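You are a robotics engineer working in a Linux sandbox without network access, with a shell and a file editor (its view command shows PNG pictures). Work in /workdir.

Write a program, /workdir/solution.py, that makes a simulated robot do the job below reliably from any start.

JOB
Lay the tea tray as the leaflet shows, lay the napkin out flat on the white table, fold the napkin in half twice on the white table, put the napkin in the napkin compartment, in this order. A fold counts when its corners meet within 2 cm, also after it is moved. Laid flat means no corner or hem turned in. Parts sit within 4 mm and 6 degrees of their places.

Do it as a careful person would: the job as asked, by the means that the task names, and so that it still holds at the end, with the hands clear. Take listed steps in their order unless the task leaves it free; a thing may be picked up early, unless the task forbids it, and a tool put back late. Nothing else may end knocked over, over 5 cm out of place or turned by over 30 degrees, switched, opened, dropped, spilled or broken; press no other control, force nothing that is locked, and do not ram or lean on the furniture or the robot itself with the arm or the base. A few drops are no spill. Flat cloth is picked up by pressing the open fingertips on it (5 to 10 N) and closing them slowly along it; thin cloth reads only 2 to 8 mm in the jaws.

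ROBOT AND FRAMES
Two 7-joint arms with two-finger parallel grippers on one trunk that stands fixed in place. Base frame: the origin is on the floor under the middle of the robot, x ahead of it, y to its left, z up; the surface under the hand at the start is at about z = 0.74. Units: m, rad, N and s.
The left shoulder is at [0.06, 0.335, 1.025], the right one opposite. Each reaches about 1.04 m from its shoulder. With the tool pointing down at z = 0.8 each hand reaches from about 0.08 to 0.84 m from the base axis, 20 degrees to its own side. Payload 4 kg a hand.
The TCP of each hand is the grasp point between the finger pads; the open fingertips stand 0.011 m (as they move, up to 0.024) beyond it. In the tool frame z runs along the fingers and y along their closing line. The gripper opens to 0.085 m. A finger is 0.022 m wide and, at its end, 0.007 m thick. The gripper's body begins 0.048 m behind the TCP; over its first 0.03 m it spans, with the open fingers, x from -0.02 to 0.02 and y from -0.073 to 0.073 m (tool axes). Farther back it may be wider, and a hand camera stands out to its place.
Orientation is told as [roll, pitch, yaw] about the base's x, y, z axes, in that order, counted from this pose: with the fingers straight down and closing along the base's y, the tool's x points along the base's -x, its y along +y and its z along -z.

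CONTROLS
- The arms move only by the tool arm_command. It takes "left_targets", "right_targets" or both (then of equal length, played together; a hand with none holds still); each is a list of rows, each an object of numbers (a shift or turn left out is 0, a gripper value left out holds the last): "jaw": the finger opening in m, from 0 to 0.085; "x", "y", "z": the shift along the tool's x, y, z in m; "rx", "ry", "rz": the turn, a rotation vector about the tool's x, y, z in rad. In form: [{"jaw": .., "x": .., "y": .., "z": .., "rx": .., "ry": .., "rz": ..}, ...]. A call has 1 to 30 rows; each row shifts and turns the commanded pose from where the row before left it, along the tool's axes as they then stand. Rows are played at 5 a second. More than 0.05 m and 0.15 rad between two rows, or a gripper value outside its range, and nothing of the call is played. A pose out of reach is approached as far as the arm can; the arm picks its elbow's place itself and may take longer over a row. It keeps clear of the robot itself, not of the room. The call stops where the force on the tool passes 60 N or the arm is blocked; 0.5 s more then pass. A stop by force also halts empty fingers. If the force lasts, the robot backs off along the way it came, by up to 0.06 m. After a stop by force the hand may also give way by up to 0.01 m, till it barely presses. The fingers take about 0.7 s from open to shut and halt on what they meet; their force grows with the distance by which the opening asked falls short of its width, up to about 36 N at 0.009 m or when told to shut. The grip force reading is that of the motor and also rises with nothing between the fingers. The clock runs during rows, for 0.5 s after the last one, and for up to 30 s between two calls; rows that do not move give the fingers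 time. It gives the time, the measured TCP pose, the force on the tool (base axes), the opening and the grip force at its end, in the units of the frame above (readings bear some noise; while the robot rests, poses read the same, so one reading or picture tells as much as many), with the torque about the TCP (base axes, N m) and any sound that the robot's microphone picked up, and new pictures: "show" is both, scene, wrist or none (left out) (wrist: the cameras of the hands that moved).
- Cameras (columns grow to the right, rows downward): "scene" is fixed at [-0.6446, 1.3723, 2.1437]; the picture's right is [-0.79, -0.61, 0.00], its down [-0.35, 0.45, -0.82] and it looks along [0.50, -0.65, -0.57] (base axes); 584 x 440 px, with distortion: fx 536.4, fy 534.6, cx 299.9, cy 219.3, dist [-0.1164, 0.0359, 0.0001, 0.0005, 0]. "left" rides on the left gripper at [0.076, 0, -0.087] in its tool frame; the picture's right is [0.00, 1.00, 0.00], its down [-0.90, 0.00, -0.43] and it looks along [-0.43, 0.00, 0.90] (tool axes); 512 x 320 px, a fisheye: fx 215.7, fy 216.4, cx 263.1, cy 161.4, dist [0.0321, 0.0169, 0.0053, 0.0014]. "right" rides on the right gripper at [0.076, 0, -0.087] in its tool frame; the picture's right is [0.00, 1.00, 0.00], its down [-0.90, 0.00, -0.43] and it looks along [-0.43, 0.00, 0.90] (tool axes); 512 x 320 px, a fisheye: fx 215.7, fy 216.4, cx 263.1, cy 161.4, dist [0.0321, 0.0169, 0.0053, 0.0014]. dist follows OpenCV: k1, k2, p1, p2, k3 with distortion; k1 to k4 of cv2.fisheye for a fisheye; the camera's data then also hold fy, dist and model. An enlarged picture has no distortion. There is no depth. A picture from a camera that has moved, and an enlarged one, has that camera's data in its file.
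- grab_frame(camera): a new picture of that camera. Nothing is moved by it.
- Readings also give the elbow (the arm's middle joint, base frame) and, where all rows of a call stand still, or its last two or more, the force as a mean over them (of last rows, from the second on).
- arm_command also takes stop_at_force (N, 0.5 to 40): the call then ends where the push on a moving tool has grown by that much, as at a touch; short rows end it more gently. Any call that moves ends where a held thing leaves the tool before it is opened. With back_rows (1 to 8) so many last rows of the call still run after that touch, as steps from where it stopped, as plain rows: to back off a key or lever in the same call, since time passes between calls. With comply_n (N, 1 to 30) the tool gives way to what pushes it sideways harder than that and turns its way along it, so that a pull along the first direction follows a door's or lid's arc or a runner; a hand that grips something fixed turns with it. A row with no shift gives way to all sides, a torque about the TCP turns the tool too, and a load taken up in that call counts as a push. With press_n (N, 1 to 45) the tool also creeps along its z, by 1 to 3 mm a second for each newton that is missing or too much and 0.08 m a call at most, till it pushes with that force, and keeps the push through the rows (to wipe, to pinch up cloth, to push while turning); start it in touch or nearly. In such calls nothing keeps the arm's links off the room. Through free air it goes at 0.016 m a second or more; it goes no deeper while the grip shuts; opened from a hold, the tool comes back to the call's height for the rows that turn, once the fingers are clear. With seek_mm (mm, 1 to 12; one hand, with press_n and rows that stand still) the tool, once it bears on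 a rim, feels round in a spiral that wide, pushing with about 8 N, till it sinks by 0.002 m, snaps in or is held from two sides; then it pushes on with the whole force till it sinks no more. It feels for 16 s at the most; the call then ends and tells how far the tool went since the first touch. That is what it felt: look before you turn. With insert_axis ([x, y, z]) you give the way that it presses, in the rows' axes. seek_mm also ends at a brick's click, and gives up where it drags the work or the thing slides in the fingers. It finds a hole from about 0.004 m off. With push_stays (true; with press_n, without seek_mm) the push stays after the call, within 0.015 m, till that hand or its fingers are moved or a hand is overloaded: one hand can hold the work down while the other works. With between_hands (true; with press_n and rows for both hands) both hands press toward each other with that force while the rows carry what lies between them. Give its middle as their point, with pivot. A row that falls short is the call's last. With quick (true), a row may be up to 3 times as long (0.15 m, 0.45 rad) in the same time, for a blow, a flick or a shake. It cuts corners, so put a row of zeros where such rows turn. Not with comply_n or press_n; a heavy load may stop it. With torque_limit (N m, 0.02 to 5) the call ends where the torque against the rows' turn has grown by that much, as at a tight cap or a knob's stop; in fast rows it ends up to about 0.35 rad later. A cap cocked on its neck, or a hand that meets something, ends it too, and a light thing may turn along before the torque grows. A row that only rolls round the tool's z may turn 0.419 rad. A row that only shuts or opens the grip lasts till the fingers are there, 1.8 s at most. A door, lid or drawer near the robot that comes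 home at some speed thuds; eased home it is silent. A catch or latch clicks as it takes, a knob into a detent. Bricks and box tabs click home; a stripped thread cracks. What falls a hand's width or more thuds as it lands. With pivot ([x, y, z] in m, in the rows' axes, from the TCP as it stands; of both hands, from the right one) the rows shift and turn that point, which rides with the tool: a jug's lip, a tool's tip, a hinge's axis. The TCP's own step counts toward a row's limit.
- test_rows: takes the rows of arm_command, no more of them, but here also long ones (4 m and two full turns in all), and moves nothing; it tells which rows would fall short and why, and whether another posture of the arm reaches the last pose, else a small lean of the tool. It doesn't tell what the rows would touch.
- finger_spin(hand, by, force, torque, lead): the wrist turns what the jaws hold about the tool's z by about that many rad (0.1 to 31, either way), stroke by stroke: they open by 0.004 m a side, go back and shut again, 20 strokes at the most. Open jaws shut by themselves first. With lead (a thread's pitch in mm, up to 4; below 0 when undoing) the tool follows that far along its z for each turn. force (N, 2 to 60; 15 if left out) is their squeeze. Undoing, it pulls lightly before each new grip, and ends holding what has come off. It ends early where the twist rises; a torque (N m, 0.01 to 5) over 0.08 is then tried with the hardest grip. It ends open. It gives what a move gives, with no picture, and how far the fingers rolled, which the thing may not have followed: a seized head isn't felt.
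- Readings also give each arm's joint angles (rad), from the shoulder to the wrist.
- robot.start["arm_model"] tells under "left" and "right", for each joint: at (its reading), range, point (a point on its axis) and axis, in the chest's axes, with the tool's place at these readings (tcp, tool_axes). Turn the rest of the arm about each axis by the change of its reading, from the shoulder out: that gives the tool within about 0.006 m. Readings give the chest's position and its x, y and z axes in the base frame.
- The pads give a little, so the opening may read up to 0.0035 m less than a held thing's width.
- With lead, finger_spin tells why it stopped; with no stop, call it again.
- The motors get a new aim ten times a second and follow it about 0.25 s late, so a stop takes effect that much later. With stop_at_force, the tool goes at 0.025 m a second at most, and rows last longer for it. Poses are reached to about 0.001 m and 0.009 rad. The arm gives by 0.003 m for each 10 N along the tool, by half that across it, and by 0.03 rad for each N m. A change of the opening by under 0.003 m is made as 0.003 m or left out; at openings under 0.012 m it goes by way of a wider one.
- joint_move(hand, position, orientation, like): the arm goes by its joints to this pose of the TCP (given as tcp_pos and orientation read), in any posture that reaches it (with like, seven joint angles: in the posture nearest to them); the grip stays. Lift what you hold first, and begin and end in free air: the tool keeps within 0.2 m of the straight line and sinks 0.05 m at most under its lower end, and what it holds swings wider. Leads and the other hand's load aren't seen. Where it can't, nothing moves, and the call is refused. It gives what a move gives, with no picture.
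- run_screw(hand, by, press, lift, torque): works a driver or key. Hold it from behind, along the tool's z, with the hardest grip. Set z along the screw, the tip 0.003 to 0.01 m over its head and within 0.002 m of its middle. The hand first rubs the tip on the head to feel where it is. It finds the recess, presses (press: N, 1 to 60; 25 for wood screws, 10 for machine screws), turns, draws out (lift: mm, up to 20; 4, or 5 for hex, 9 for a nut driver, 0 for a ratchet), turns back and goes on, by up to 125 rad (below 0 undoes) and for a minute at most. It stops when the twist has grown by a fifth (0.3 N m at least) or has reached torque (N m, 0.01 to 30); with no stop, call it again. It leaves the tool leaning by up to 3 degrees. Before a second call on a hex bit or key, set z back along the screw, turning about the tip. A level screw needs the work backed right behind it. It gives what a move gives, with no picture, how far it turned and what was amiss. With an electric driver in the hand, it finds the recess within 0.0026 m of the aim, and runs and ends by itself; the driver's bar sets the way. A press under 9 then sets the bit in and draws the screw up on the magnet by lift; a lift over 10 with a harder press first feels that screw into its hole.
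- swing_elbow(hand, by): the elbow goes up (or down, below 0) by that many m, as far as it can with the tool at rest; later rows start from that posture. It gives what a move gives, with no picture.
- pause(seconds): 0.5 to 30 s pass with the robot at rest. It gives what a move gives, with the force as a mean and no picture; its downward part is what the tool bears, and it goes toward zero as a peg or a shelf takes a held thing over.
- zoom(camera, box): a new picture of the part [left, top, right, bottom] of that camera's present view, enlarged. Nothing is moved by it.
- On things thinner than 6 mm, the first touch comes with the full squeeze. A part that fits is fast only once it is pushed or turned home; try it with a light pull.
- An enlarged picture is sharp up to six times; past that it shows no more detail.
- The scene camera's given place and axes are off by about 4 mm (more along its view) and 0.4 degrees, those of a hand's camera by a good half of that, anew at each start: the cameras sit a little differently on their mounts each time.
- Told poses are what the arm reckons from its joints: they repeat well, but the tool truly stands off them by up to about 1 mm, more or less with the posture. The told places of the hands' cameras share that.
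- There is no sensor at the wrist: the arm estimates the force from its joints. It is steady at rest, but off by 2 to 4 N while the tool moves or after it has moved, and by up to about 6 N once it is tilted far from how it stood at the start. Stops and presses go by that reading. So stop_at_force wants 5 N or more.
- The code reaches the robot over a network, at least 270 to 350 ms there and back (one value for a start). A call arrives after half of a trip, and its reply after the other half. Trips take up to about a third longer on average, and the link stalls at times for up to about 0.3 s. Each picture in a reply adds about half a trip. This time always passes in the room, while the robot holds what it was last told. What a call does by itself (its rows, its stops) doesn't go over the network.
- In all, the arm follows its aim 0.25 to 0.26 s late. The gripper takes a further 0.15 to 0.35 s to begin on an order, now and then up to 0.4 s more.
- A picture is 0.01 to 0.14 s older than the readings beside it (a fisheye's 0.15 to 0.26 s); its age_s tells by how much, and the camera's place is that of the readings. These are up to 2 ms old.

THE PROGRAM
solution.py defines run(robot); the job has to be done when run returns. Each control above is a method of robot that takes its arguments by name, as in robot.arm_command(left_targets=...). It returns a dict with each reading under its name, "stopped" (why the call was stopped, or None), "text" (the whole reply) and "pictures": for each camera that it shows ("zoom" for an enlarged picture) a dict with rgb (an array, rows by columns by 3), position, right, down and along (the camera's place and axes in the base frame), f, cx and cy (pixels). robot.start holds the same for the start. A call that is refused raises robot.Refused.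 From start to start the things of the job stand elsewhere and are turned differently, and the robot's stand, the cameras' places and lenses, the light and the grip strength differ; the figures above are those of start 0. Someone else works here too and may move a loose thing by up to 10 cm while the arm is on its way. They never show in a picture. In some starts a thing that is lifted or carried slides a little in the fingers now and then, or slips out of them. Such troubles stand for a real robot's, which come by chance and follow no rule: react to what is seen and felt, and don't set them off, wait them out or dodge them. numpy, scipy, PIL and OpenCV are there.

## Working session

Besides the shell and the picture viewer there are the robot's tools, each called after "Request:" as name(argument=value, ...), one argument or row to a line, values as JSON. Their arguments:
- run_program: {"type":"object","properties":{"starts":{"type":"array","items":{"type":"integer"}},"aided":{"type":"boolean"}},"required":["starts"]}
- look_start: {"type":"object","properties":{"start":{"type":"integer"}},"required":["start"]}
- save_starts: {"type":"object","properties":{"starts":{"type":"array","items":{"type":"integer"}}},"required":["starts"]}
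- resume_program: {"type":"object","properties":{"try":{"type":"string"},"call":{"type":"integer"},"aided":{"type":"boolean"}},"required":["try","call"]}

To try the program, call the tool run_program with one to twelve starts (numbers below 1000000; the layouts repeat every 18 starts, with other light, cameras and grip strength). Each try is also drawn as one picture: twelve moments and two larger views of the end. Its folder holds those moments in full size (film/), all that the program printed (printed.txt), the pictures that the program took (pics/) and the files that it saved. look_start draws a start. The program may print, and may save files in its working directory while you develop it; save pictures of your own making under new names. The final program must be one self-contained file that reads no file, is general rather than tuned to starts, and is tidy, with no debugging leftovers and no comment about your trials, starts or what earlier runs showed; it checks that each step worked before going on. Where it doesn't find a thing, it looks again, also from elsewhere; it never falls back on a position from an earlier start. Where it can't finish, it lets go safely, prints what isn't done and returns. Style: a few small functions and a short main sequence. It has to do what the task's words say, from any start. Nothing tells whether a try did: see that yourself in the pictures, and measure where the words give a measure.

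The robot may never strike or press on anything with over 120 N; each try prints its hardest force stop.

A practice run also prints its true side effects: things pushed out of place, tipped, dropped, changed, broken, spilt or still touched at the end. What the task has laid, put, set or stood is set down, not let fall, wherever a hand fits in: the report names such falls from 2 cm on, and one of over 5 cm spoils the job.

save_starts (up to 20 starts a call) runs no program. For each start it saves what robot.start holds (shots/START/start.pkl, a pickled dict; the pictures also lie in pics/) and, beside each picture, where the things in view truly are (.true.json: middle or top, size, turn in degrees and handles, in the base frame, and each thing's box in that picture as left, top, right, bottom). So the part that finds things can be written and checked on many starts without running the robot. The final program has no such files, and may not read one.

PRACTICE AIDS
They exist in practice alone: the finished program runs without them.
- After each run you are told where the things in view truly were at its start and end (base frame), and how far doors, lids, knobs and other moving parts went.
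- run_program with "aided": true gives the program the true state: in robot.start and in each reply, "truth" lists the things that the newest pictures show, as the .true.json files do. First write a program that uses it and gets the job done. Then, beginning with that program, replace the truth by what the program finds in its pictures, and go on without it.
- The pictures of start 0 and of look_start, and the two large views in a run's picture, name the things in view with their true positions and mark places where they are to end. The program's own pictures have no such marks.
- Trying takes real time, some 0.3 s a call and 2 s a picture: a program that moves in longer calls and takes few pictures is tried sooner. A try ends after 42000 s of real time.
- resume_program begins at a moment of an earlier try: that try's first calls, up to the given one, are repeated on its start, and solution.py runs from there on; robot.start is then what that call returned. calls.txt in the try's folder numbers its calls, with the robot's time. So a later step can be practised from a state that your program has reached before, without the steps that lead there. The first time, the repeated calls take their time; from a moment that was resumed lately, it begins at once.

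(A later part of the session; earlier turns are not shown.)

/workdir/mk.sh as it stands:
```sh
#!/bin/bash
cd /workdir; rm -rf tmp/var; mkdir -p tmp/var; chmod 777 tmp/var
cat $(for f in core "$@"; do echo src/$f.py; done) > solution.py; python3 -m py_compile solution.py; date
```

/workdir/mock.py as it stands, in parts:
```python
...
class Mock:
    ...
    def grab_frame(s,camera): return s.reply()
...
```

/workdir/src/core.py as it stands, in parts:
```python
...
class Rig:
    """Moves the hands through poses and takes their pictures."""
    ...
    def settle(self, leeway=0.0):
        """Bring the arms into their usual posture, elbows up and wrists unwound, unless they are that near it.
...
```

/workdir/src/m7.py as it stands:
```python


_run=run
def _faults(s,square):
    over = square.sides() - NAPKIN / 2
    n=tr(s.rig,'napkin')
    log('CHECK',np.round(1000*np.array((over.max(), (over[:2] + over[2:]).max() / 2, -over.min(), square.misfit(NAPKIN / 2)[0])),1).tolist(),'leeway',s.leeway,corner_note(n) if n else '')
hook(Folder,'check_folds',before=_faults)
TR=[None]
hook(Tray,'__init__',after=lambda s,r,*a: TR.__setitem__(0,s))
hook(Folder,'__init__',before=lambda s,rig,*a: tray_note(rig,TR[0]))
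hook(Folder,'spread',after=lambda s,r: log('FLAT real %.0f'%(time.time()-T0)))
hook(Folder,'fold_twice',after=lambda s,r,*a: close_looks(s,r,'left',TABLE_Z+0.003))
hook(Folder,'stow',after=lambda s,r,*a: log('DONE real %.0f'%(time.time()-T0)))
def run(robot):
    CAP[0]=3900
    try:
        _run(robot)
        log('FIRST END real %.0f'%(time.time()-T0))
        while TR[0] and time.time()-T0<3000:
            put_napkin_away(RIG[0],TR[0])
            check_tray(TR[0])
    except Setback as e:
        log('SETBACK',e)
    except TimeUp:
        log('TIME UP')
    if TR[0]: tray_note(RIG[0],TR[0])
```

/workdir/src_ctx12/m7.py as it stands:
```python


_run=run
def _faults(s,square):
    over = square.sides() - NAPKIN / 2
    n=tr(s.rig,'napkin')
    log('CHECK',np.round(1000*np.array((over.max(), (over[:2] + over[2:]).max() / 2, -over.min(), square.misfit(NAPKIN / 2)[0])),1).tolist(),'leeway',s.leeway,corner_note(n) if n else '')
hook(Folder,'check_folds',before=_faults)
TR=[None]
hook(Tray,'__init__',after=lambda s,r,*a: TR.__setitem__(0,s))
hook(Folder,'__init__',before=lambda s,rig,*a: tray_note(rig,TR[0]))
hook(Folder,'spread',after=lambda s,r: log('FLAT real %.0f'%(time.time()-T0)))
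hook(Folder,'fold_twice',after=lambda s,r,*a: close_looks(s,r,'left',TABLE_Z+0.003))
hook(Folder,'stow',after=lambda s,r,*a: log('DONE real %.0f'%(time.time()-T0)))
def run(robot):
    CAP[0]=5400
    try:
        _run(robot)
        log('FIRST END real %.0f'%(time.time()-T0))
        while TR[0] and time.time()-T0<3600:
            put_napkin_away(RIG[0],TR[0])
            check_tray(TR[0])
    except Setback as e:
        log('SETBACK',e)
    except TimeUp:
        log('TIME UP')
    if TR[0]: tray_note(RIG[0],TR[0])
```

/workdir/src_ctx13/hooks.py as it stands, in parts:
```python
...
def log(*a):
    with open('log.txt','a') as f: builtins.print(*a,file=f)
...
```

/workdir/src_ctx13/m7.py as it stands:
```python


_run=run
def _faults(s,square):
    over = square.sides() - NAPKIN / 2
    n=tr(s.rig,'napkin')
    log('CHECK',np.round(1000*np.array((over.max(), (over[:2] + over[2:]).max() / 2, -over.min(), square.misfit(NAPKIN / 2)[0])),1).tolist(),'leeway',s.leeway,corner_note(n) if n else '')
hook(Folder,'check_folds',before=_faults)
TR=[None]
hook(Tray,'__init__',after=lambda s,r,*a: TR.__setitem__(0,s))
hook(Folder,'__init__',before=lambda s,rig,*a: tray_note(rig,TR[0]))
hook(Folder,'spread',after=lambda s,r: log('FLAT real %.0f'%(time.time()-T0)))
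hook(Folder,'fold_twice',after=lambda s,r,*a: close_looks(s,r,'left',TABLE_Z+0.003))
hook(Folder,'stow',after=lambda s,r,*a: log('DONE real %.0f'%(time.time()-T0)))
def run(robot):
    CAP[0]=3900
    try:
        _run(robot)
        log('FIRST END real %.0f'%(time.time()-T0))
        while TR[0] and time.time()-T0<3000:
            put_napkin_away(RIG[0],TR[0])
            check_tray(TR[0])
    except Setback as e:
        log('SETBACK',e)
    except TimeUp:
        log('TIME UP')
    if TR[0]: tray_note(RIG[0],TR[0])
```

Request:
run_program(
  starts=[0,3,7,11],
  aided=true,
)

```text
start 0: the program ran to its end; ended at 66 s after 23 calls; force stops 0; side effects: none; picture: runs/075_start0/film.png
truly, at the start (base frame, m): coaster middle [0.31, -0.322, 0.748], turned 69.0 degrees; teacup middle [0.455, -0.35, 0.773], turned 64.0 degrees; teacup cover middle [0.455, -0.486, 0.753], turned 114.0 degrees; sugar pot middle [0.655, -0.3, 0.761], turned -74.0 degrees; sugar pot lid middle [0.302, -0.48, 0.753], turned 175.0 degrees; creamer middle [0.635, -0.384, 0.766], turned 82.0 degrees; napkin middle [0.447, 0.116, 0.761], its own corners [[0.492, 0.134, 0.741], [0.442, 0.212, 0.745], [0.367, 0.141, 0.741], [0.504, 0.073, 0.741]], 21% lying open; white table top [0.595, 0.07, 0.74], turned 90.0 degrees; napkin compartment top [0.395, -0.13, 0.746], turned -90.0 degrees; leaflet middle [0.773, 0.061, 0.873], turned -95.0 degrees; tea tray middle [0.455, -0.13, 0.749], turned -90.0 degrees
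truly, at the end (base frame, m): coaster middle [0.31, -0.322, 0.748], turned 69.0 degrees; teacup middle [0.455, -0.35, 0.773], turned 64.0 degrees; teacup cover middle [0.455, -0.486, 0.753], turned 114.0 degrees; sugar pot middle [0.655, -0.3, 0.761], turned -74.0 degrees; sugar pot lid middle [0.302, -0.48, 0.753], turned 175.0 degrees; creamer middle [0.635, -0.384, 0.766], turned 82.0 degrees; napkin middle [0.446, 0.115, 0.758], its own corners [[0.492, 0.134, 0.741], [0.442, 0.212, 0.745], [0.363, 0.147, 0.741], [0.507, 0.067, 0.742]], 22% lying open; white table top [0.595, 0.07, 0.74], turned 90.0 degrees; napkin compartment top [0.395, -0.13, 0.746], turned -90.0 degrees

start 3: the program ran to its end; ended at 67 s after 23 calls; force stops 0; side effects: none; picture: runs/075_start3/film.png
truly, at the start (base frame, m): coaster middle [0.467, -0.528, 0.748], turned -74.0 degrees; teacup middle [0.689, -0.342, 0.773], turned -92.0 degrees; teacup cover middle [0.527, -0.423, 0.753], turned 123.0 degrees; sugar pot middle [0.817, -0.382, 0.761], turned -69.0 degrees; sugar pot lid middle [0.581, -0.314, 0.753], turned 122.0 degrees; creamer middle [0.686, -0.474, 0.766], turned -137.0 degrees; napkin middle [0.533, 0.193, 0.757], its own corners [[0.596, 0.203, 0.741], [0.561, 0.266, 0.755], [0.448, 0.284, 0.744], [0.58, 0.165, 0.741]], 22% lying open; white table top [0.745, 0.07, 0.74], turned 90.0 degrees; napkin compartment top [0.545, -0.13, 0.746], turned -90.0 degrees; tea tray middle [0.605, -0.13, 0.749], turned -90.0 degrees
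truly, at the end (base frame, m): coaster middle [0.467, -0.528, 0.748], turned -74.0 degrees; teacup middle [0.689, -0.342, 0.773], turned -92.0 degrees; teacup cover middle [0.527, -0.423, 0.753], turned 123.0 degrees; sugar pot middle [0.817, -0.382, 0.761], turned -69.0 degrees; sugar pot lid middle [0.581, -0.314, 0.753], turned 122.0 degrees; creamer middle [0.686, -0.474, 0.766], turned -137.0 degrees; napkin middle [0.533, 0.193, 0.757], its own corners [[0.596, 0.203, 0.741], [0.561, 0.266, 0.755], [0.448, 0.284, 0.744], [0.58, 0.165, 0.741]], 22% lying open; white table top [0.745, 0.07, 0.74], turned 90.0 degrees; napkin compartment top [0.545, -0.13, 0.746], turned -90.0 degrees; tea tray middle [0.605, -0.13, 0.749], turned -90.0 degrees

start 7: the program ran to its end; ended at 65 s after 23 calls; force stops 0; side effects: none; picture: runs/075_start7/film.png
truly, at the start (base frame, m): coaster middle [0.618, -0.35, 0.748], turned -149.0 degrees; teacup middle [0.797, -0.225, 0.773], turned -95.0 degrees; teacup cover middle [0.496, -0.379, 0.753], turned 51.0 degrees; sugar pot middle [0.604, -0.241, 0.761], turned 2.0 degrees; sugar pot lid middle [0.63, -0.475, 0.753], turned 136.0 degrees; creamer middle [0.423, -0.244, 0.766], turned 80.0 degrees; napkin middle [0.423, 0.24, 0.76], its own corners [[0.477, 0.258, 0.741], [0.423, 0.329, 0.744], [0.374, 0.301, 0.741], [0.437, 0.124, 0.778]], 24% lying open; white table top [0.645, 0.12, 0.74], turned 90.0 degrees; napkin compartment top [0.445, -0.08, 0.746], turned -90.0 degrees; tea tray middle [0.505, -0.08, 0.749], turned -90.0 degrees; leaflet middle [0.862, 0.088, 0.873], turned -90.0 degrees
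truly, at the end (base frame, m): coaster middle [0.618, -0.35, 0.748], turned -149.0 degrees; teacup middle [0.797, -0.225, 0.773], turned -95.0 degrees; teacup cover middle [0.496, -0.379, 0.753], turned 51.0 degrees; sugar pot middle [0.604, -0.241, 0.761], turned 2.0 degrees; sugar pot lid middle [0.63, -0.475, 0.753], turned 136.0 degrees; creamer middle [0.423, -0.244, 0.766], turned 80.0 degrees; napkin middle [0.423, 0.24, 0.76], its own corners [[0.477, 0.258, 0.741], [0.423, 0.329, 0.744], [0.374, 0.301, 0.741], [0.437, 0.124, 0.778]], 24% lying open; white table top [0.645, 0.12, 0.74], turned 90.0 degrees; napkin compartment top [0.445, -0.08, 0.746], turned -90.0 degrees; tea tray middle [0.505, -0.08, 0.749], turned -90.0 degrees

start 11: the program ran to its end; ended at 76 s after 23 calls; force stops 0; side effects: none; picture: runs/075_start11/film.png
truly, at the start (base frame, m): coaster middle [0.495, -0.422, 0.748], turned -164.0 degrees; teacup middle [0.682, -0.505, 0.773], turned -80.0 degrees; teacup cover middle [0.427, -0.532, 0.753], turned 66.0 degrees; sugar pot middle [0.569, -0.51, 0.761], turned -166.0 degrees; sugar pot lid middle [0.647, -0.429, 0.753], turned -12.0 degrees; creamer middle [0.535, -0.599, 0.766], turned -174.0 degrees; napkin middle [0.521, 0.013, 0.762], its own corners [[0.576, 0.033, 0.741], [0.522, 0.092, 0.743], [0.476, 0.076, 0.744], [0.513, -0.061, 0.769]], 23% lying open; white table top [0.645, -0.03, 0.74], turned 90.0 degrees; napkin compartment top [0.445, -0.23, 0.746], turned -90.0 degrees; tea tray middle [0.505, -0.23, 0.749], turned -90.0 degrees
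truly, at the end (base frame, m): coaster middle [0.495, -0.422, 0.748], turned -164.0 degrees; teacup middle [0.682, -0.505, 0.773], turned -80.0 degrees; teacup cover middle [0.427, -0.532, 0.753], turned 66.0 degrees; sugar pot middle [0.569, -0.51, 0.761], turned -166.0 degrees; sugar pot lid middle [0.647, -0.429, 0.753], turned -12.0 degrees; creamer middle [0.535, -0.599, 0.766], turned -174.0 degrees; napkin middle [0.521, 0.013, 0.762], its own corners [[0.576, 0.033, 0.741], [0.522, 0.092, 0.743], [0.476, 0.076, 0.744], [0.513, -0.061, 0.769]], 23% lying open; white table top [0.645, -0.03, 0.74], turned 90.0 degrees; napkin compartment top [0.445, -0.23, 0.746], turned -90.0 degrees
```

```bash
cd /workdir && grep -h 'skew\|SETBACK\|REACH\|OK' runs/075_start*/log.txt | cut -c1-170
```

```text
left skew 0.20 lean 0.7 err 0.001 tilt err 0.01 gap 5.5 stop [1.0, -0.0, 1.0] [1.0, 0.9, -0.2, 2.0, 0.6, 1.0, -1.6]
left skew 0.13 lean 0.9 err 0.001 tilt err 0.00 gap 5.1 stop [-0.0, -1.0, 2.0] [-0.7, 1.1, 0.6, 2.2, -0.9, 1.3, 2.0]
right skew 0.13 lean 0.8 err 0.002 tilt err 0.00 gap 3.1 stop [-3.0, 1.0, 2.0] [1.2, 1.0, -0.1, 1.8, 0.3, -0.4, -1.7]
OK
left skew 0.20 lean 0.7 err 0.001 tilt err 0.01 gap 5.9 stop [-2.0, 0.0, -0.0] [1.1, 1.0, 0.0, 1.8, 0.4, 1.0, -1.3]
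left skew 0.13 lean 0.9 err 0.000 tilt err 0.00 gap 4.6 stop [-0.0, 0.0, -1.0] [-0.6, 1.1, 0.4, 2.2, -1.0, 1.1, 1.9]
right skew 0.13 lean 0.8 err 0.001 tilt err 0.01 gap 4.1 stop [-1.0, 0.0, 0.0] [1.0, 1.0, -0.2, 1.8, 0.3, -0.4, -1.4]
OK
left skew 0.20 lean 0.7 err 0.001 tilt err 0.01 gap 5.9 stop [-2.0, 2.0, -1.0] [1.1, 1.0, 0.2, 1.5, 0.3, 1.1, -1.0]
left skew 0.13 lean 0.9 err 0.001 tilt err 0.01 gap 5.3 stop [-4.0, 1.0, -2.0] [-0.7, 1.0, -0.2, 2.1, -1.0, 0.7, 1.5]
right skew 0.13 lean 0.8 err 0.000 tilt err 0.00 gap 4.1 stop [-3.0, -6.0, -2.0] [0.4, 1.1, -0.7, 1.9, 0.0, -0.3, -0.7]
OK
left skew 0.20 lean 0.7 err 0.001 tilt err 0.00 gap 5.3 stop [-1.0, 1.0, -1.0] [1.1, 0.9, 0.0, 1.9, 0.5, 1.0, -1.3]
left skew 0.13 lean 0.9 err 0.000 tilt err 0.00 gap 5.5 stop [-1.0, -1.0, -1.0] [-0.6, 1.1, 0.5, 2.2, -1.0, 1.2, 1.9]
right skew 0.13 lean 0.8 err 0.001 tilt err 0.00 gap 3.3 stop [-1.0, 0.0, -0.0] [0.9, 1.0, -0.3, 1.8, 0.2, -0.4, -1.4]
OK
```

```bash
cd /workdir && cat > src/k4.py <<'EOF'
def run(robot):
    rig=Rig(robot)
    log('begin',time.time())
    rig.settle()
    for k in range(6): rig.robot.grab_frame(camera='scene')
    log('end',time.time())
EOF
./mk.sh tray hooks k4; nproc; free -g | head -2
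```

```text
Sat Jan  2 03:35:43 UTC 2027
2
               total        used        free      shared  buff/cache   available
Mem:               3           0           3           0           0           3
```

Request:
run_program(
  starts=[0],
)

```text
start 0: the program ran to its end; ended at 11 s after 8 calls; force stops 0; side effects: none; picture: runs/076_start0/film.png
truly, at the start (base frame, m): coaster middle [0.31, -0.322, 0.748], turned 69.0 degrees; teacup middle [0.455, -0.35, 0.773], turned 64.0 degrees; teacup cover middle [0.455, -0.486, 0.753], turned 114.0 degrees; sugar pot middle [0.655, -0.3, 0.761], turned -74.0 degrees; sugar pot lid middle [0.302, -0.48, 0.753], turned 175.0 degrees; creamer middle [0.635, -0.384, 0.766], turned 82.0 degrees; napkin middle [0.447, 0.116, 0.761], its own corners [[0.492, 0.134, 0.741], [0.442, 0.212, 0.745], [0.367, 0.141, 0.741], [0.504, 0.073, 0.741]], 21% lying open; white table top [0.595, 0.07, 0.74], turned 90.0 degrees; napkin compartment top [0.395, -0.13, 0.746], turned -90.0 degrees; leaflet middle [0.773, 0.061, 0.873], turned -95.0 degrees; tea tray middle [0.455, -0.13, 0.749], turned -90.0 degrees
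truly, at the end (base frame, m): coaster middle [0.31, -0.322, 0.748], turned 69.0 degrees; teacup middle [0.455, -0.35, 0.773], turned 64.0 degrees; teacup cover middle [0.455, -0.486, 0.753], turned 114.0 degrees; sugar pot middle [0.655, -0.3, 0.761], turned -74.0 degrees; sugar pot lid middle [0.302, -0.48, 0.753], turned 175.0 degrees; creamer middle [0.635, -0.384, 0.766], turned 82.0 degrees; napkin middle [0.447, 0.116, 0.761], its own corners [[0.492, 0.134, 0.741], [0.442, 0.212, 0.745], [0.367, 0.141, 0.741], [0.504, 0.073, 0.741]], 21% lying open; white table top [0.595, 0.07, 0.74], turned 90.0 degrees; napkin compartment top [0.395, -0.13, 0.746], turned -90.0 degrees; tea tray middle [0.455, -0.13, 0.749], turned -90.0 degrees
```

Request:
run_program(
  starts=[3],
  aided=true,
)

```text
start 3: the program ran to its end; ended at 12 s after 8 calls; force stops 0; side effects: none; picture: runs/077_start3/film.png
truly, at the start (base frame, m): coaster middle [0.467, -0.528, 0.748], turned -74.0 degrees; teacup middle [0.689, -0.342, 0.773], turned -92.0 degrees; teacup cover middle [0.527, -0.423, 0.753], turned 123.0 degrees; sugar pot middle [0.817, -0.382, 0.761], turned -69.0 degrees; sugar pot lid middle [0.581, -0.314, 0.753], turned 122.0 degrees; creamer middle [0.686, -0.474, 0.766], turned -137.0 degrees; napkin middle [0.533, 0.193, 0.757], its own corners [[0.596, 0.203, 0.741], [0.561, 0.266, 0.755], [0.448, 0.284, 0.744], [0.58, 0.165, 0.741]], 22% lying open; white table top [0.745, 0.07, 0.74], turned 90.0 degrees; napkin compartment top [0.545, -0.13, 0.746], turned -90.0 degrees; tea tray middle [0.605, -0.13, 0.749], turned -90.0 degrees
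truly, at the end (base frame, m): coaster middle [0.467, -0.528, 0.748], turned -74.0 degrees; teacup middle [0.689, -0.342, 0.773], turned -92.0 degrees; teacup cover middle [0.527, -0.423, 0.753], turned 123.0 degrees; sugar pot middle [0.817, -0.382, 0.761], turned -69.0 degrees; sugar pot lid middle [0.581, -0.314, 0.753], turned 122.0 degrees; creamer middle [0.686, -0.474, 0.766], turned -137.0 degrees; napkin middle [0.533, 0.193, 0.757], its own corners [[0.596, 0.203, 0.741], [0.561, 0.266, 0.755], [0.448, 0.284, 0.744], [0.58, 0.165, 0.741]], 22% lying open; white table top [0.745, 0.07, 0.74], turned 90.0 degrees; napkin compartment top [0.545, -0.13, 0.746], turned -90.0 degrees; tea tray middle [0.605, -0.13, 0.749], turned -90.0 degrees
```

```bash
cd /workdir && grep -h 'begin\|end' runs/076_start0/log.txt runs/077_start3/log.txt; cat src/m7.py | head -3 >/dev/null; ./mk.sh tray cloth fold main hooks m7
```

```text
begin 1798860970.5449202
end 1798860983.2497506
begin 1798861012.278728
end 1798861025.2128408
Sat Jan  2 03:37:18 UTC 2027
```

Request:
run_program(
  starts=[162,163,164,165,166,167,168,169,170,173,175,176],
  aided=true,
)

```text
start 162: the program ran to its end; ended at 1261 s after 546 calls; force stops 0; side effects: none; picture: runs/078_start162/film.png
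truly, at the start (base frame, m): coaster middle [0.31, -0.322, 0.748], turned 69.0 degrees; teacup middle [0.455, -0.35, 0.773], turned 64.0 degrees; teacup cover middle [0.455, -0.486, 0.753], turned 114.0 degrees; sugar pot middle [0.655, -0.3, 0.761], turned -74.0 degrees; sugar pot lid middle [0.302, -0.48, 0.753], turned 175.0 degrees; creamer middle [0.635, -0.384, 0.766], turned 82.0 degrees; napkin middle [0.447, 0.116, 0.761], its own corners [[0.492, 0.134, 0.741], [0.442, 0.212, 0.745], [0.367, 0.141, 0.741], [0.504, 0.073, 0.741]], 21% lying open; white table top [0.595, 0.07, 0.74], turned 90.0 degrees; napkin compartment top [0.395, -0.13, 0.746], turned -90.0 degrees; tea tray middle [0.455, -0.13, 0.749], turned -90.0 degrees; leaflet middle [0.773, 0.061, 0.873], turned -95.0 degrees
truly, at the end (base frame, m): coaster middle [0.558, -0.201, 0.754], turned 99.0 degrees; teacup middle [0.559, -0.201, 0.788], turned 64.0 degrees; teacup cover middle [0.558, -0.201, 0.828], turned 114.0 degrees; sugar pot middle [0.557, -0.127, 0.767], turned -74.0 degrees; sugar pot lid middle [0.558, -0.127, 0.795], turned 175.0 degrees; creamer middle [0.558, -0.057, 0.772], turned -91.0 degrees; napkin middle [0.389, -0.127, 0.749], its own corners [[0.327, -0.055, 0.748], [0.332, -0.059, 0.75], [0.326, -0.058, 0.754], [0.326, -0.069, 0.747]], 26% lying open; white table top [0.595, 0.07, 0.74], turned 90.0 degrees; napkin compartment top [0.394, -0.13, 0.746], turned -90.0 degrees; tea tray middle [0.455, -0.13, 0.749], turned -90.0 degrees; leaflet middle [0.773, 0.061, 0.873], turned -95.0 degrees

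start 163: the program ran to its end; ended at 1106 s after 454 calls; force stops 0; side effects: none; picture: runs/078_start163/film.png
truly, at the start (base frame, m): coaster middle [0.567, -0.6, 0.748], turned -93.0 degrees; teacup middle [0.569, -0.435, 0.773], turned -3.0 degrees; teacup cover middle [0.773, -0.37, 0.753], turned 66.0 degrees; sugar pot middle [0.772, -0.468, 0.761], turned 69.0 degrees; sugar pot lid middle [0.459, -0.358, 0.753], turned 23.0 degrees; creamer middle [0.488, -0.432, 0.766], turned -80.0 degrees; napkin middle [0.568, 0.082, 0.759], its own corners [[0.606, 0.104, 0.741], [0.562, 0.174, 0.755], [0.485, 0.065, 0.741], [0.655, 0.055, 0.754]], 23% lying open; white table top [0.745, 0.02, 0.74], turned 90.0 degrees; napkin compartment top [0.545, -0.18, 0.746], turned -90.0 degrees
truly, at the end (base frame, m): coaster middle [0.709, -0.25, 0.754], turned -73.0 degrees; teacup middle [0.71, -0.25, 0.788], turned -3.0 degrees; teacup cover middle [0.71, -0.25, 0.828], turned 64.0 degrees; sugar pot middle [0.708, -0.175, 0.767], turned 69.0 degrees; sugar pot lid middle [0.708, -0.174, 0.795], turned 24.0 degrees; creamer middle [0.707, -0.104, 0.772], turned -89.0 degrees; napkin middle [0.526, -0.169, 0.754], its own corners [[0.474, -0.102, 0.754], [0.481, -0.103, 0.75], [0.479, -0.097, 0.752], [0.477, -0.1, 0.752]], 23% lying open; white table top [0.745, 0.02, 0.74], turned 90.0 degrees; napkin compartment top [0.545, -0.18, 0.746], turned -90.0 degrees; tea tray middle [0.605, -0.18, 0.749], turned -90.0 degrees; leaflet middle [0.957, -0.146, 0.873], turned -91.0 degrees

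start 164: the program ran to its end; ended at 1387 s after 547 calls; force stops 0; side effects: none; picture: runs/078_start164/film.png
truly, at the start (base frame, m): coaster middle [0.547, -0.357, 0.748], turned -9.0 degrees; teacup middle [0.65, -0.443, 0.773], turned 155.0 degrees; teacup cover middle [0.483, -0.519, 0.753], turned 31.0 degrees; sugar pot middle [0.875, -0.331, 0.761], turned -6.0 degrees; sugar pot lid middle [0.605, -0.556, 0.753], turned -175.0 degrees; creamer middle [0.759, -0.413, 0.766], turned -24.0 degrees; napkin middle [0.585, 0.082, 0.758], its own corners [[0.624, 0.098, 0.741], [0.577, 0.166, 0.744], [0.513, 0.071, 0.763], [0.655, 0.009, 0.741]], 23% lying open; white table top [0.695, 0.02, 0.74], turned 90.0 degrees; napkin compartment top [0.495, -0.18, 0.746], turned -90.0 degrees; tea tray middle [0.555, -0.18, 0.749], turned -90.0 degrees
truly, at the end (base frame, m): coaster middle [0.658, -0.253, 0.754], turned -10.0 degrees; teacup middle [0.658, -0.252, 0.788], turned 155.0 degrees; teacup cover middle [0.659, -0.252, 0.828], turned 31.0 degrees; sugar pot middle [0.659, -0.176, 0.767], turned -67.0 degrees; sugar pot lid middle [0.658, -0.175, 0.795], turned -175.0 degrees; creamer middle [0.658, -0.105, 0.772], turned -90.0 degrees; napkin middle [0.48, -0.173, 0.754], its own corners [[0.441, -0.095, 0.754], [0.426, -0.108, 0.75], [0.431, -0.107, 0.747], [0.425, -0.113, 0.748]], 24% lying open; white table top [0.695, 0.02, 0.74], turned 90.0 degrees; napkin compartment top [0.494, -0.18, 0.746], turned -90.0 degrees; tea tray middle [0.555, -0.18, 0.749], turned -90.0 degrees; leaflet middle [0.891, -0.06, 0.873], turned -80.0 degrees

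start 165: the program ran to its end; ended at 1015 s after 435 calls; force stops 0; side effects: none; picture: runs/078_start165/film.png
truly, at the start (base frame, m): coaster middle [0.467, -0.528, 0.748], turned -74.0 degrees; teacup middle [0.689, -0.342, 0.773], turned -92.0 degrees; teacup cover middle [0.527, -0.423, 0.753], turned 123.0 degrees; sugar pot middle [0.817, -0.382, 0.761], turned -69.0 degrees; sugar pot lid middle [0.581, -0.314, 0.753], turned 122.0 degrees; creamer middle [0.686, -0.474, 0.766], turned -137.0 degrees; napkin middle [0.533, 0.193, 0.757], its own corners [[0.596, 0.203, 0.741], [0.561, 0.266, 0.755], [0.448, 0.284, 0.744], [0.58, 0.165, 0.741]], 22% lying open; white table top [0.745, 0.07, 0.74], turned 90.0 degrees; napkin compartment top [0.545, -0.13, 0.746], turned -90.0 degrees; tea tray middle [0.605, -0.13, 0.749], turned -90.0 degrees
truly, at the end (base frame, m): coaster middle [0.709, -0.2, 0.754], turned -73.0 degrees; teacup middle [0.71, -0.202, 0.788], turned -92.0 degrees; teacup cover middle [0.709, -0.202, 0.828], turned 122.0 degrees; sugar pot middle [0.708, -0.125, 0.767], turned -128.0 degrees; sugar pot lid middle [0.708, -0.124, 0.795], turned 122.0 degrees; creamer middle [0.708, -0.054, 0.772], turned -89.0 degrees; napkin middle [0.521, -0.128, 0.754], its own corners [[0.477, -0.055, 0.756], [0.48, -0.059, 0.748], [0.477, -0.057, 0.747], [0.47, -0.063, 0.749]], 23% lying open; white table top [0.745, 0.07, 0.74], turned 90.0 degrees; napkin compartment top [0.545, -0.13, 0.746], turned -90.0 degrees; tea tray middle [0.605, -0.13, 0.749], turned -90.0 degrees; leaflet middle [0.894, -0.096, 0.873], turned -88.0 degrees

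start 166: the program ran to its end; ended at 1168 s after 483 calls; force stops 0; side effects: none; picture: runs/078_start166/film.png
truly, at the start (base frame, m): coaster middle [0.405, -0.452, 0.748], turned 19.0 degrees; teacup middle [0.485, -0.381, 0.773], turned 88.0 degrees; teacup cover middle [0.543, -0.584, 0.753], turned -167.0 degrees; sugar pot middle [0.666, -0.355, 0.761], turned -56.0 degrees; sugar pot lid middle [0.628, -0.443, 0.753], turned 61.0 degrees; creamer middle [0.726, -0.475, 0.766], turned 172.0 degrees; napkin middle [0.47, 0.114, 0.755], its own corners [[0.527, 0.142, 0.741], [0.562, 0.179, 0.754], [0.421, 0.189, 0.741], [0.51, 0.067, 0.741]], 24% lying open; white table top [0.695, 0.02, 0.74], turned 90.0 degrees; napkin compartment top [0.495, -0.18, 0.746], turned -90.0 degrees; tea tray middle [0.555, -0.18, 0.749], turned -90.0 degrees; leaflet middle [0.882, -0.08, 0.873], turned -98.0 degrees
truly, at the end (base frame, m): coaster middle [0.657, -0.252, 0.754], turned 19.0 degrees; teacup middle [0.659, -0.252, 0.788], turned 89.0 degrees; teacup cover middle [0.659, -0.252, 0.828], turned -167.0 degrees; sugar pot middle [0.657, -0.175, 0.767], turned -56.0 degrees; sugar pot lid middle [0.658, -0.175, 0.795], turned 62.0 degrees; creamer middle [0.657, -0.107, 0.772], turned -90.0 degrees; napkin middle [0.574, 0.125, 0.744], its own corners [[0.43, -0.003, 0.741], [0.704, 0.006, 0.744], [0.658, 0.258, 0.754], [0.474, 0.268, 0.741]], 81% lying open; white table top [0.695, 0.02, 0.74], turned 90.0 degrees; napkin compartment top [0.494, -0.18, 0.746], turned -90.0 degrees; leaflet middle [0.882, -0.08, 0.873], turned -98.0 degrees; tea tray middle [0.555, -0.18, 0.749], turned -90.0 degrees

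start 167: the program ran to its end; ended at 1115 s after 404 calls; force stops 0; side effects: none; picture: runs/078_start167/film.png
truly, at the start (base frame, m): coaster middle [0.348, -0.352, 0.748], turned 33.0 degrees; teacup middle [0.452, -0.306, 0.773], turned 22.0 degrees; teacup cover middle [0.317, -0.481, 0.753], turned -88.0 degrees; sugar pot middle [0.55, -0.309, 0.761], turned -9.0 degrees; sugar pot lid middle [0.614, -0.463, 0.753], turned 15.0 degrees; creamer middle [0.39, -0.471, 0.766], turned -130.0 degrees; napkin middle [0.411, 0.18, 0.762], its own corners [[0.465, 0.207, 0.741], [0.393, 0.261, 0.753], [0.35, 0.23, 0.741], [0.453, 0.183, 0.77]], 19% lying open; white table top [0.595, 0.07, 0.74], turned 90.0 degrees; napkin compartment top [0.395, -0.13, 0.746], turned -90.0 degrees; leaflet middle [0.791, -0.004, 0.873], turned -81.0 degrees; tea tray middle [0.455, -0.13, 0.749], turned -90.0 degrees
truly, at the end (base frame, m): coaster middle [0.558, -0.201, 0.754], turned 20.0 degrees; teacup middle [0.559, -0.202, 0.788], turned 22.0 degrees; teacup cover middle [0.559, -0.202, 0.828], turned -88.0 degrees; sugar pot middle [0.558, -0.127, 0.767], turned -9.0 degrees; sugar pot lid middle [0.558, -0.127, 0.795], turned 15.0 degrees; creamer middle [0.559, -0.056, 0.772], turned -89.0 degrees; napkin middle [0.482, 0.183, 0.742], its own corners [[0.339, 0.065, 0.747], [0.61, 0.042, 0.747], [0.61, 0.315, 0.741], [0.375, 0.311, 0.751]], 94% lying open; white table top [0.595, 0.07, 0.74], turned 90.0 degrees; napkin compartment top [0.395, -0.13, 0.746], turned -90.0 degrees; leaflet middle [0.791, -0.004, 0.873], turned -81.0 degrees; tea tray middle [0.455, -0.13, 0.749], turned -90.0 degrees

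start 168: the program ran to its end; ended at 1061 s after 431 calls; force stops 0; side effects: none; picture: runs/078_start168/film.png
truly, at the start (base frame, m): coaster middle [0.442, -0.368, 0.748], turned 110.0 degrees; teacup middle [0.564, -0.359, 0.773], turned 159.0 degrees; teacup cover middle [0.468, -0.464, 0.753], turned 102.0 degrees; sugar pot middle [0.672, -0.334, 0.761], turned 48.0 degrees; sugar pot lid middle [0.71, -0.469, 0.753], turned -171.0 degrees; creamer middle [0.552, -0.527, 0.766], turned 165.0 degrees; napkin middle [0.6, 0.236, 0.759], its own corners [[0.65, 0.241, 0.741], [0.605, 0.327, 0.741], [0.568, 0.289, 0.764], [0.624, 0.122, 0.742]], 20% lying open; white table top [0.695, 0.07, 0.74], turned 90.0 degrees; napkin compartment top [0.495, -0.13, 0.746], turned -90.0 degrees; tea tray middle [0.555, -0.13, 0.749], turned -90.0 degrees; leaflet middle [0.862, -0.03, 0.873], turned -94.0 degrees
truly, at the end (base frame, m): coaster middle [0.658, -0.203, 0.754], turned 110.0 degrees; teacup middle [0.659, -0.201, 0.788], turned 159.0 degrees; teacup cover middle [0.658, -0.201, 0.828], turned 103.0 degrees; sugar pot middle [0.657, -0.126, 0.767], turned 48.0 degrees; sugar pot lid middle [0.657, -0.126, 0.795], turned -170.0 degrees; creamer middle [0.657, -0.054, 0.772], turned -90.0 degrees; napkin middle [0.653, 0.221, 0.745], its own corners [[0.737, 0.051, 0.747], [0.649, 0.258, 0.741], [0.5, 0.351, 0.752], [0.675, 0.242, 0.74]], 43% lying open; white table top [0.695, 0.07, 0.74], turned 90.0 degrees; napkin compartment top [0.495, -0.13, 0.746], turned -90.0 degrees; leaflet middle [0.862, -0.03, 0.873], turned -94.0 degrees; tea tray middle [0.555, -0.13, 0.749], turned -90.0 degrees

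start 169: the program ran to its end; ended at 1132 s after 508 calls; force stops 0; side effects: none; picture: runs/078_start169/film.png
truly, at the start (base frame, m): coaster middle [0.618, -0.35, 0.748], turned -149.0 degrees; teacup middle [0.797, -0.225, 0.773], turned -95.0 degrees; teacup cover middle [0.496, -0.379, 0.753], turned 51.0 degrees; sugar pot middle [0.604, -0.241, 0.761], turned 2.0 degrees; sugar pot lid middle [0.63, -0.475, 0.753], turned 136.0 degrees; creamer middle [0.423, -0.244, 0.766], turned 80.0 degrees; napkin middle [0.423, 0.24, 0.76], its own corners [[0.477, 0.258, 0.741], [0.423, 0.329, 0.744], [0.374, 0.301, 0.741], [0.437, 0.124, 0.778]], 24% lying open; white table top [0.645, 0.12, 0.74], turned 90.0 degrees; napkin compartment top [0.445, -0.08, 0.746], turned -90.0 degrees; tea tray middle [0.505, -0.08, 0.749], turned -90.0 degrees
truly, at the end (base frame, m): coaster middle [0.608, -0.152, 0.754], turned -149.0 degrees; teacup middle [0.608, -0.151, 0.788], turned -95.0 degrees; teacup cover middle [0.608, -0.151, 0.828], turned 51.0 degrees; sugar pot middle [0.608, -0.077, 0.767], turned 123.0 degrees; sugar pot lid middle [0.608, -0.076, 0.795], turned 137.0 degrees; creamer middle [0.609, -0.004, 0.772], turned -89.0 degrees; napkin middle [0.437, -0.075, 0.754], its own corners [[0.384, -0.009, 0.747], [0.381, -0.008, 0.747], [0.393, 0.005, 0.749], [0.38, -0.003, 0.75]], 25% lying open; white table top [0.645, 0.12, 0.74], turned 90.0 degrees; napkin compartment top [0.444, -0.08, 0.746], turned -90.0 degrees; tea tray middle [0.505, -0.08, 0.749], turned -90.0 degrees; leaflet middle [0.862, 0.088, 0.873], turned -90.0 degrees

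start 170: the program ran to its end; ended at 1130 s after 463 calls; force stops 0; side effects: none; picture: runs/078_start170/film.png
truly, at the start (base frame, m): coaster middle [0.485, -0.452, 0.748], turned 29.0 degrees; teacup middle [0.852, -0.365, 0.773], turned 41.0 degrees; teacup cover middle [0.387, -0.534, 0.753], turned 77.0 degrees; sugar pot middle [0.731, -0.432, 0.761], turned -66.0 degrees; sugar pot lid middle [0.604, -0.47, 0.753], turned -89.0 degrees; creamer middle [0.636, -0.566, 0.766], turned -174.0 degrees; napkin middle [0.542, 0.113, 0.763], its own corners [[0.588, 0.136, 0.741], [0.51, 0.189, 0.741], [0.485, 0.142, 0.748], [0.609, 0.034, 0.741]], 19% lying open; white table top [0.695, -0.03, 0.74], turned 90.0 degrees; napkin compartment top [0.495, -0.23, 0.746], turned -90.0 degrees; tea tray middle [0.555, -0.23, 0.749], turned -90.0 degrees
truly, at the end (base frame, m): coaster middle [0.657, -0.301, 0.754], turned 29.0 degrees; teacup middle [0.658, -0.301, 0.788], turned 40.0 degrees; teacup cover middle [0.658, -0.301, 0.828], turned 76.0 degrees; sugar pot middle [0.659, -0.226, 0.767], turned -66.0 degrees; sugar pot lid middle [0.659, -0.226, 0.795], turned -89.0 degrees; creamer middle [0.658, -0.154, 0.772], turned -89.0 degrees; napkin middle [0.573, 0.084, 0.743], its own corners [[0.685, 0.211, 0.741], [0.452, 0.225, 0.745], [0.435, -0.049, 0.741], [0.704, -0.046, 0.741]], 91% lying open; white table top [0.695, -0.03, 0.74], turned 90.0 degrees; napkin compartment top [0.495, -0.23, 0.746], turned -90.0 degrees; leaflet middle [0.857, -0.049, 0.873], turned -93.0 degrees; tea tray middle [0.555, -0.23, 0.749], turned -90.0 degrees

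start 173: the program ran to its end; ended at 1162 s after 465 calls; force stops 0; side effects: none; picture: runs/078_start173/film.png
truly, at the start (base frame, m): coaster middle [0.495, -0.422, 0.748], turned -164.0 degrees; teacup middle [0.682, -0.505, 0.773], turned -80.0 degrees; teacup cover middle [0.427, -0.532, 0.753], turned 66.0 degrees; sugar pot middle [0.569, -0.51, 0.761], turned -166.0 degrees; sugar pot lid middle [0.647, -0.429, 0.753], turned -12.0 degrees; creamer middle [0.535, -0.599, 0.766], turned -174.0 degrees; napkin middle [0.521, 0.013, 0.762], its own corners [[0.576, 0.033, 0.741], [0.522, 0.092, 0.743], [0.476, 0.076, 0.744], [0.513, -0.061, 0.769]], 23% lying open; white table top [0.645, -0.03, 0.74], turned 90.0 degrees; napkin compartment top [0.445, -0.23, 0.746], turned -90.0 degrees; tea tray middle [0.505, -0.23, 0.749], turned -90.0 degrees
truly, at the end (base frame, m): coaster middle [0.608, -0.302, 0.754], turned -164.0 degrees; teacup middle [0.609, -0.302, 0.788], turned -80.0 degrees; teacup cover middle [0.609, -0.301, 0.828], turned 66.0 degrees; sugar pot middle [0.608, -0.226, 0.767], turned -166.0 degrees; sugar pot lid middle [0.609, -0.225, 0.795], turned -12.0 degrees; creamer middle [0.609, -0.156, 0.772], turned -90.0 degrees; napkin middle [0.421, 0.103, 0.747], its own corners [[0.325, 0.181, 0.742], [0.355, -0.034, 0.741], [0.357, 0.172, 0.754], [0.581, 0.192, 0.741]], 46% lying open; white table top [0.645, -0.03, 0.74], turned 90.0 degrees; napkin compartment top [0.444, -0.23, 0.746], turned -90.0 degrees; tea tray middle [0.505, -0.23, 0.749], turned -90.0 degrees

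start 175: the program ran to its end; ended at 1237 s after 490 calls; force stops 0; side effects: none; picture: runs/078_start175/film.png
truly, at the start (base frame, m): coaster middle [0.37, -0.367, 0.748], turned -103.0 degrees; teacup middle [0.59, -0.363, 0.773], turned -107.0 degrees; teacup cover middle [0.468, -0.38, 0.753], turned -158.0 degrees; sugar pot middle [0.804, -0.391, 0.761], turned 26.0 degrees; sugar pot lid middle [0.599, -0.563, 0.753], turned 101.0 degrees; creamer middle [0.559, -0.442, 0.766], turned 77.0 degrees; napkin middle [0.513, 0.093, 0.756], its own corners [[0.533, 0.144, 0.741], [0.454, 0.172, 0.741], [0.468, 0.025, 0.742], [0.596, 0.11, 0.752]], 22% lying open; white table top [0.695, 0.02, 0.74], turned 90.0 degrees; napkin compartment top [0.495, -0.18, 0.746], turned -90.0 degrees; tea tray middle [0.555, -0.18, 0.749], turned -90.0 degrees
truly, at the end (base frame, m): coaster middle [0.659, -0.251, 0.754], turned -102.0 degrees; teacup middle [0.659, -0.251, 0.788], turned -107.0 degrees; teacup cover middle [0.659, -0.252, 0.828], turned -158.0 degrees; sugar pot middle [0.658, -0.176, 0.767], turned 76.0 degrees; sugar pot lid middle [0.659, -0.176, 0.795], turned 101.0 degrees; creamer middle [0.66, -0.106, 0.772], turned -91.0 degrees; napkin middle [0.481, -0.176, 0.756], its own corners [[0.423, -0.115, 0.749], [0.422, -0.113, 0.748], [0.425, -0.109, 0.752], [0.433, -0.105, 0.747]], 24% lying open; white table top [0.695, 0.02, 0.74], turned 90.0 degrees; napkin compartment top [0.494, -0.18, 0.746], turned -90.0 degrees; tea tray middle [0.555, -0.18, 0.749], turned -90.0 degrees; leaflet middle [0.868, -0.048, 0.873], turned -85.0 degrees

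start 176: the program ran to its end; ended at 1287 s after 492 calls; force stops 0; side effects: none; picture: runs/078_start176/film.png
truly, at the start (base frame, m): coaster middle [0.329, -0.363, 0.748], turned -114.0 degrees; teacup middle [0.715, -0.354, 0.773], turned -164.0 degrees; teacup cover middle [0.39, -0.474, 0.753], turned 169.0 degrees; sugar pot middle [0.52, -0.403, 0.761], turned 62.0 degrees; sugar pot lid middle [0.421, -0.603, 0.753], turned 0.0 degrees; creamer middle [0.501, -0.561, 0.766], turned 145.0 degrees; napkin middle [0.494, 0.121, 0.758], its own corners [[0.535, 0.169, 0.741], [0.501, 0.224, 0.741], [0.412, 0.097, 0.741], [0.596, 0.047, 0.741]], 26% lying open; white table top [0.595, 0.02, 0.74], turned 90.0 degrees; napkin compartment top [0.395, -0.18, 0.746], turned -90.0 degrees; tea tray middle [0.455, -0.18, 0.749], turned -90.0 degrees
truly, at the end (base frame, m): coaster middle [0.559, -0.253, 0.754], turned -113.0 degrees; teacup middle [0.561, -0.252, 0.788], turned -165.0 degrees; teacup cover middle [0.561, -0.252, 0.828], turned 169.0 degrees; sugar pot middle [0.559, -0.176, 0.767], turned 61.0 degrees; sugar pot lid middle [0.559, -0.176, 0.795], turned 0.0 degrees; creamer middle [0.559, -0.106, 0.772], turned -90.0 degrees; napkin middle [0.411, 0.14, 0.742], its own corners [[0.548, 0.276, 0.741], [0.536, 0.022, 0.741], [0.276, -0.003, 0.742], [0.274, 0.27, 0.745]], 97% lying open; white table top [0.595, 0.02, 0.74], turned 90.0 degrees; napkin compartment top [0.395, -0.18, 0.746], turned -90.0 degrees; tea tray middle [0.455, -0.18, 0.749], turned -90.0 degrees
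```

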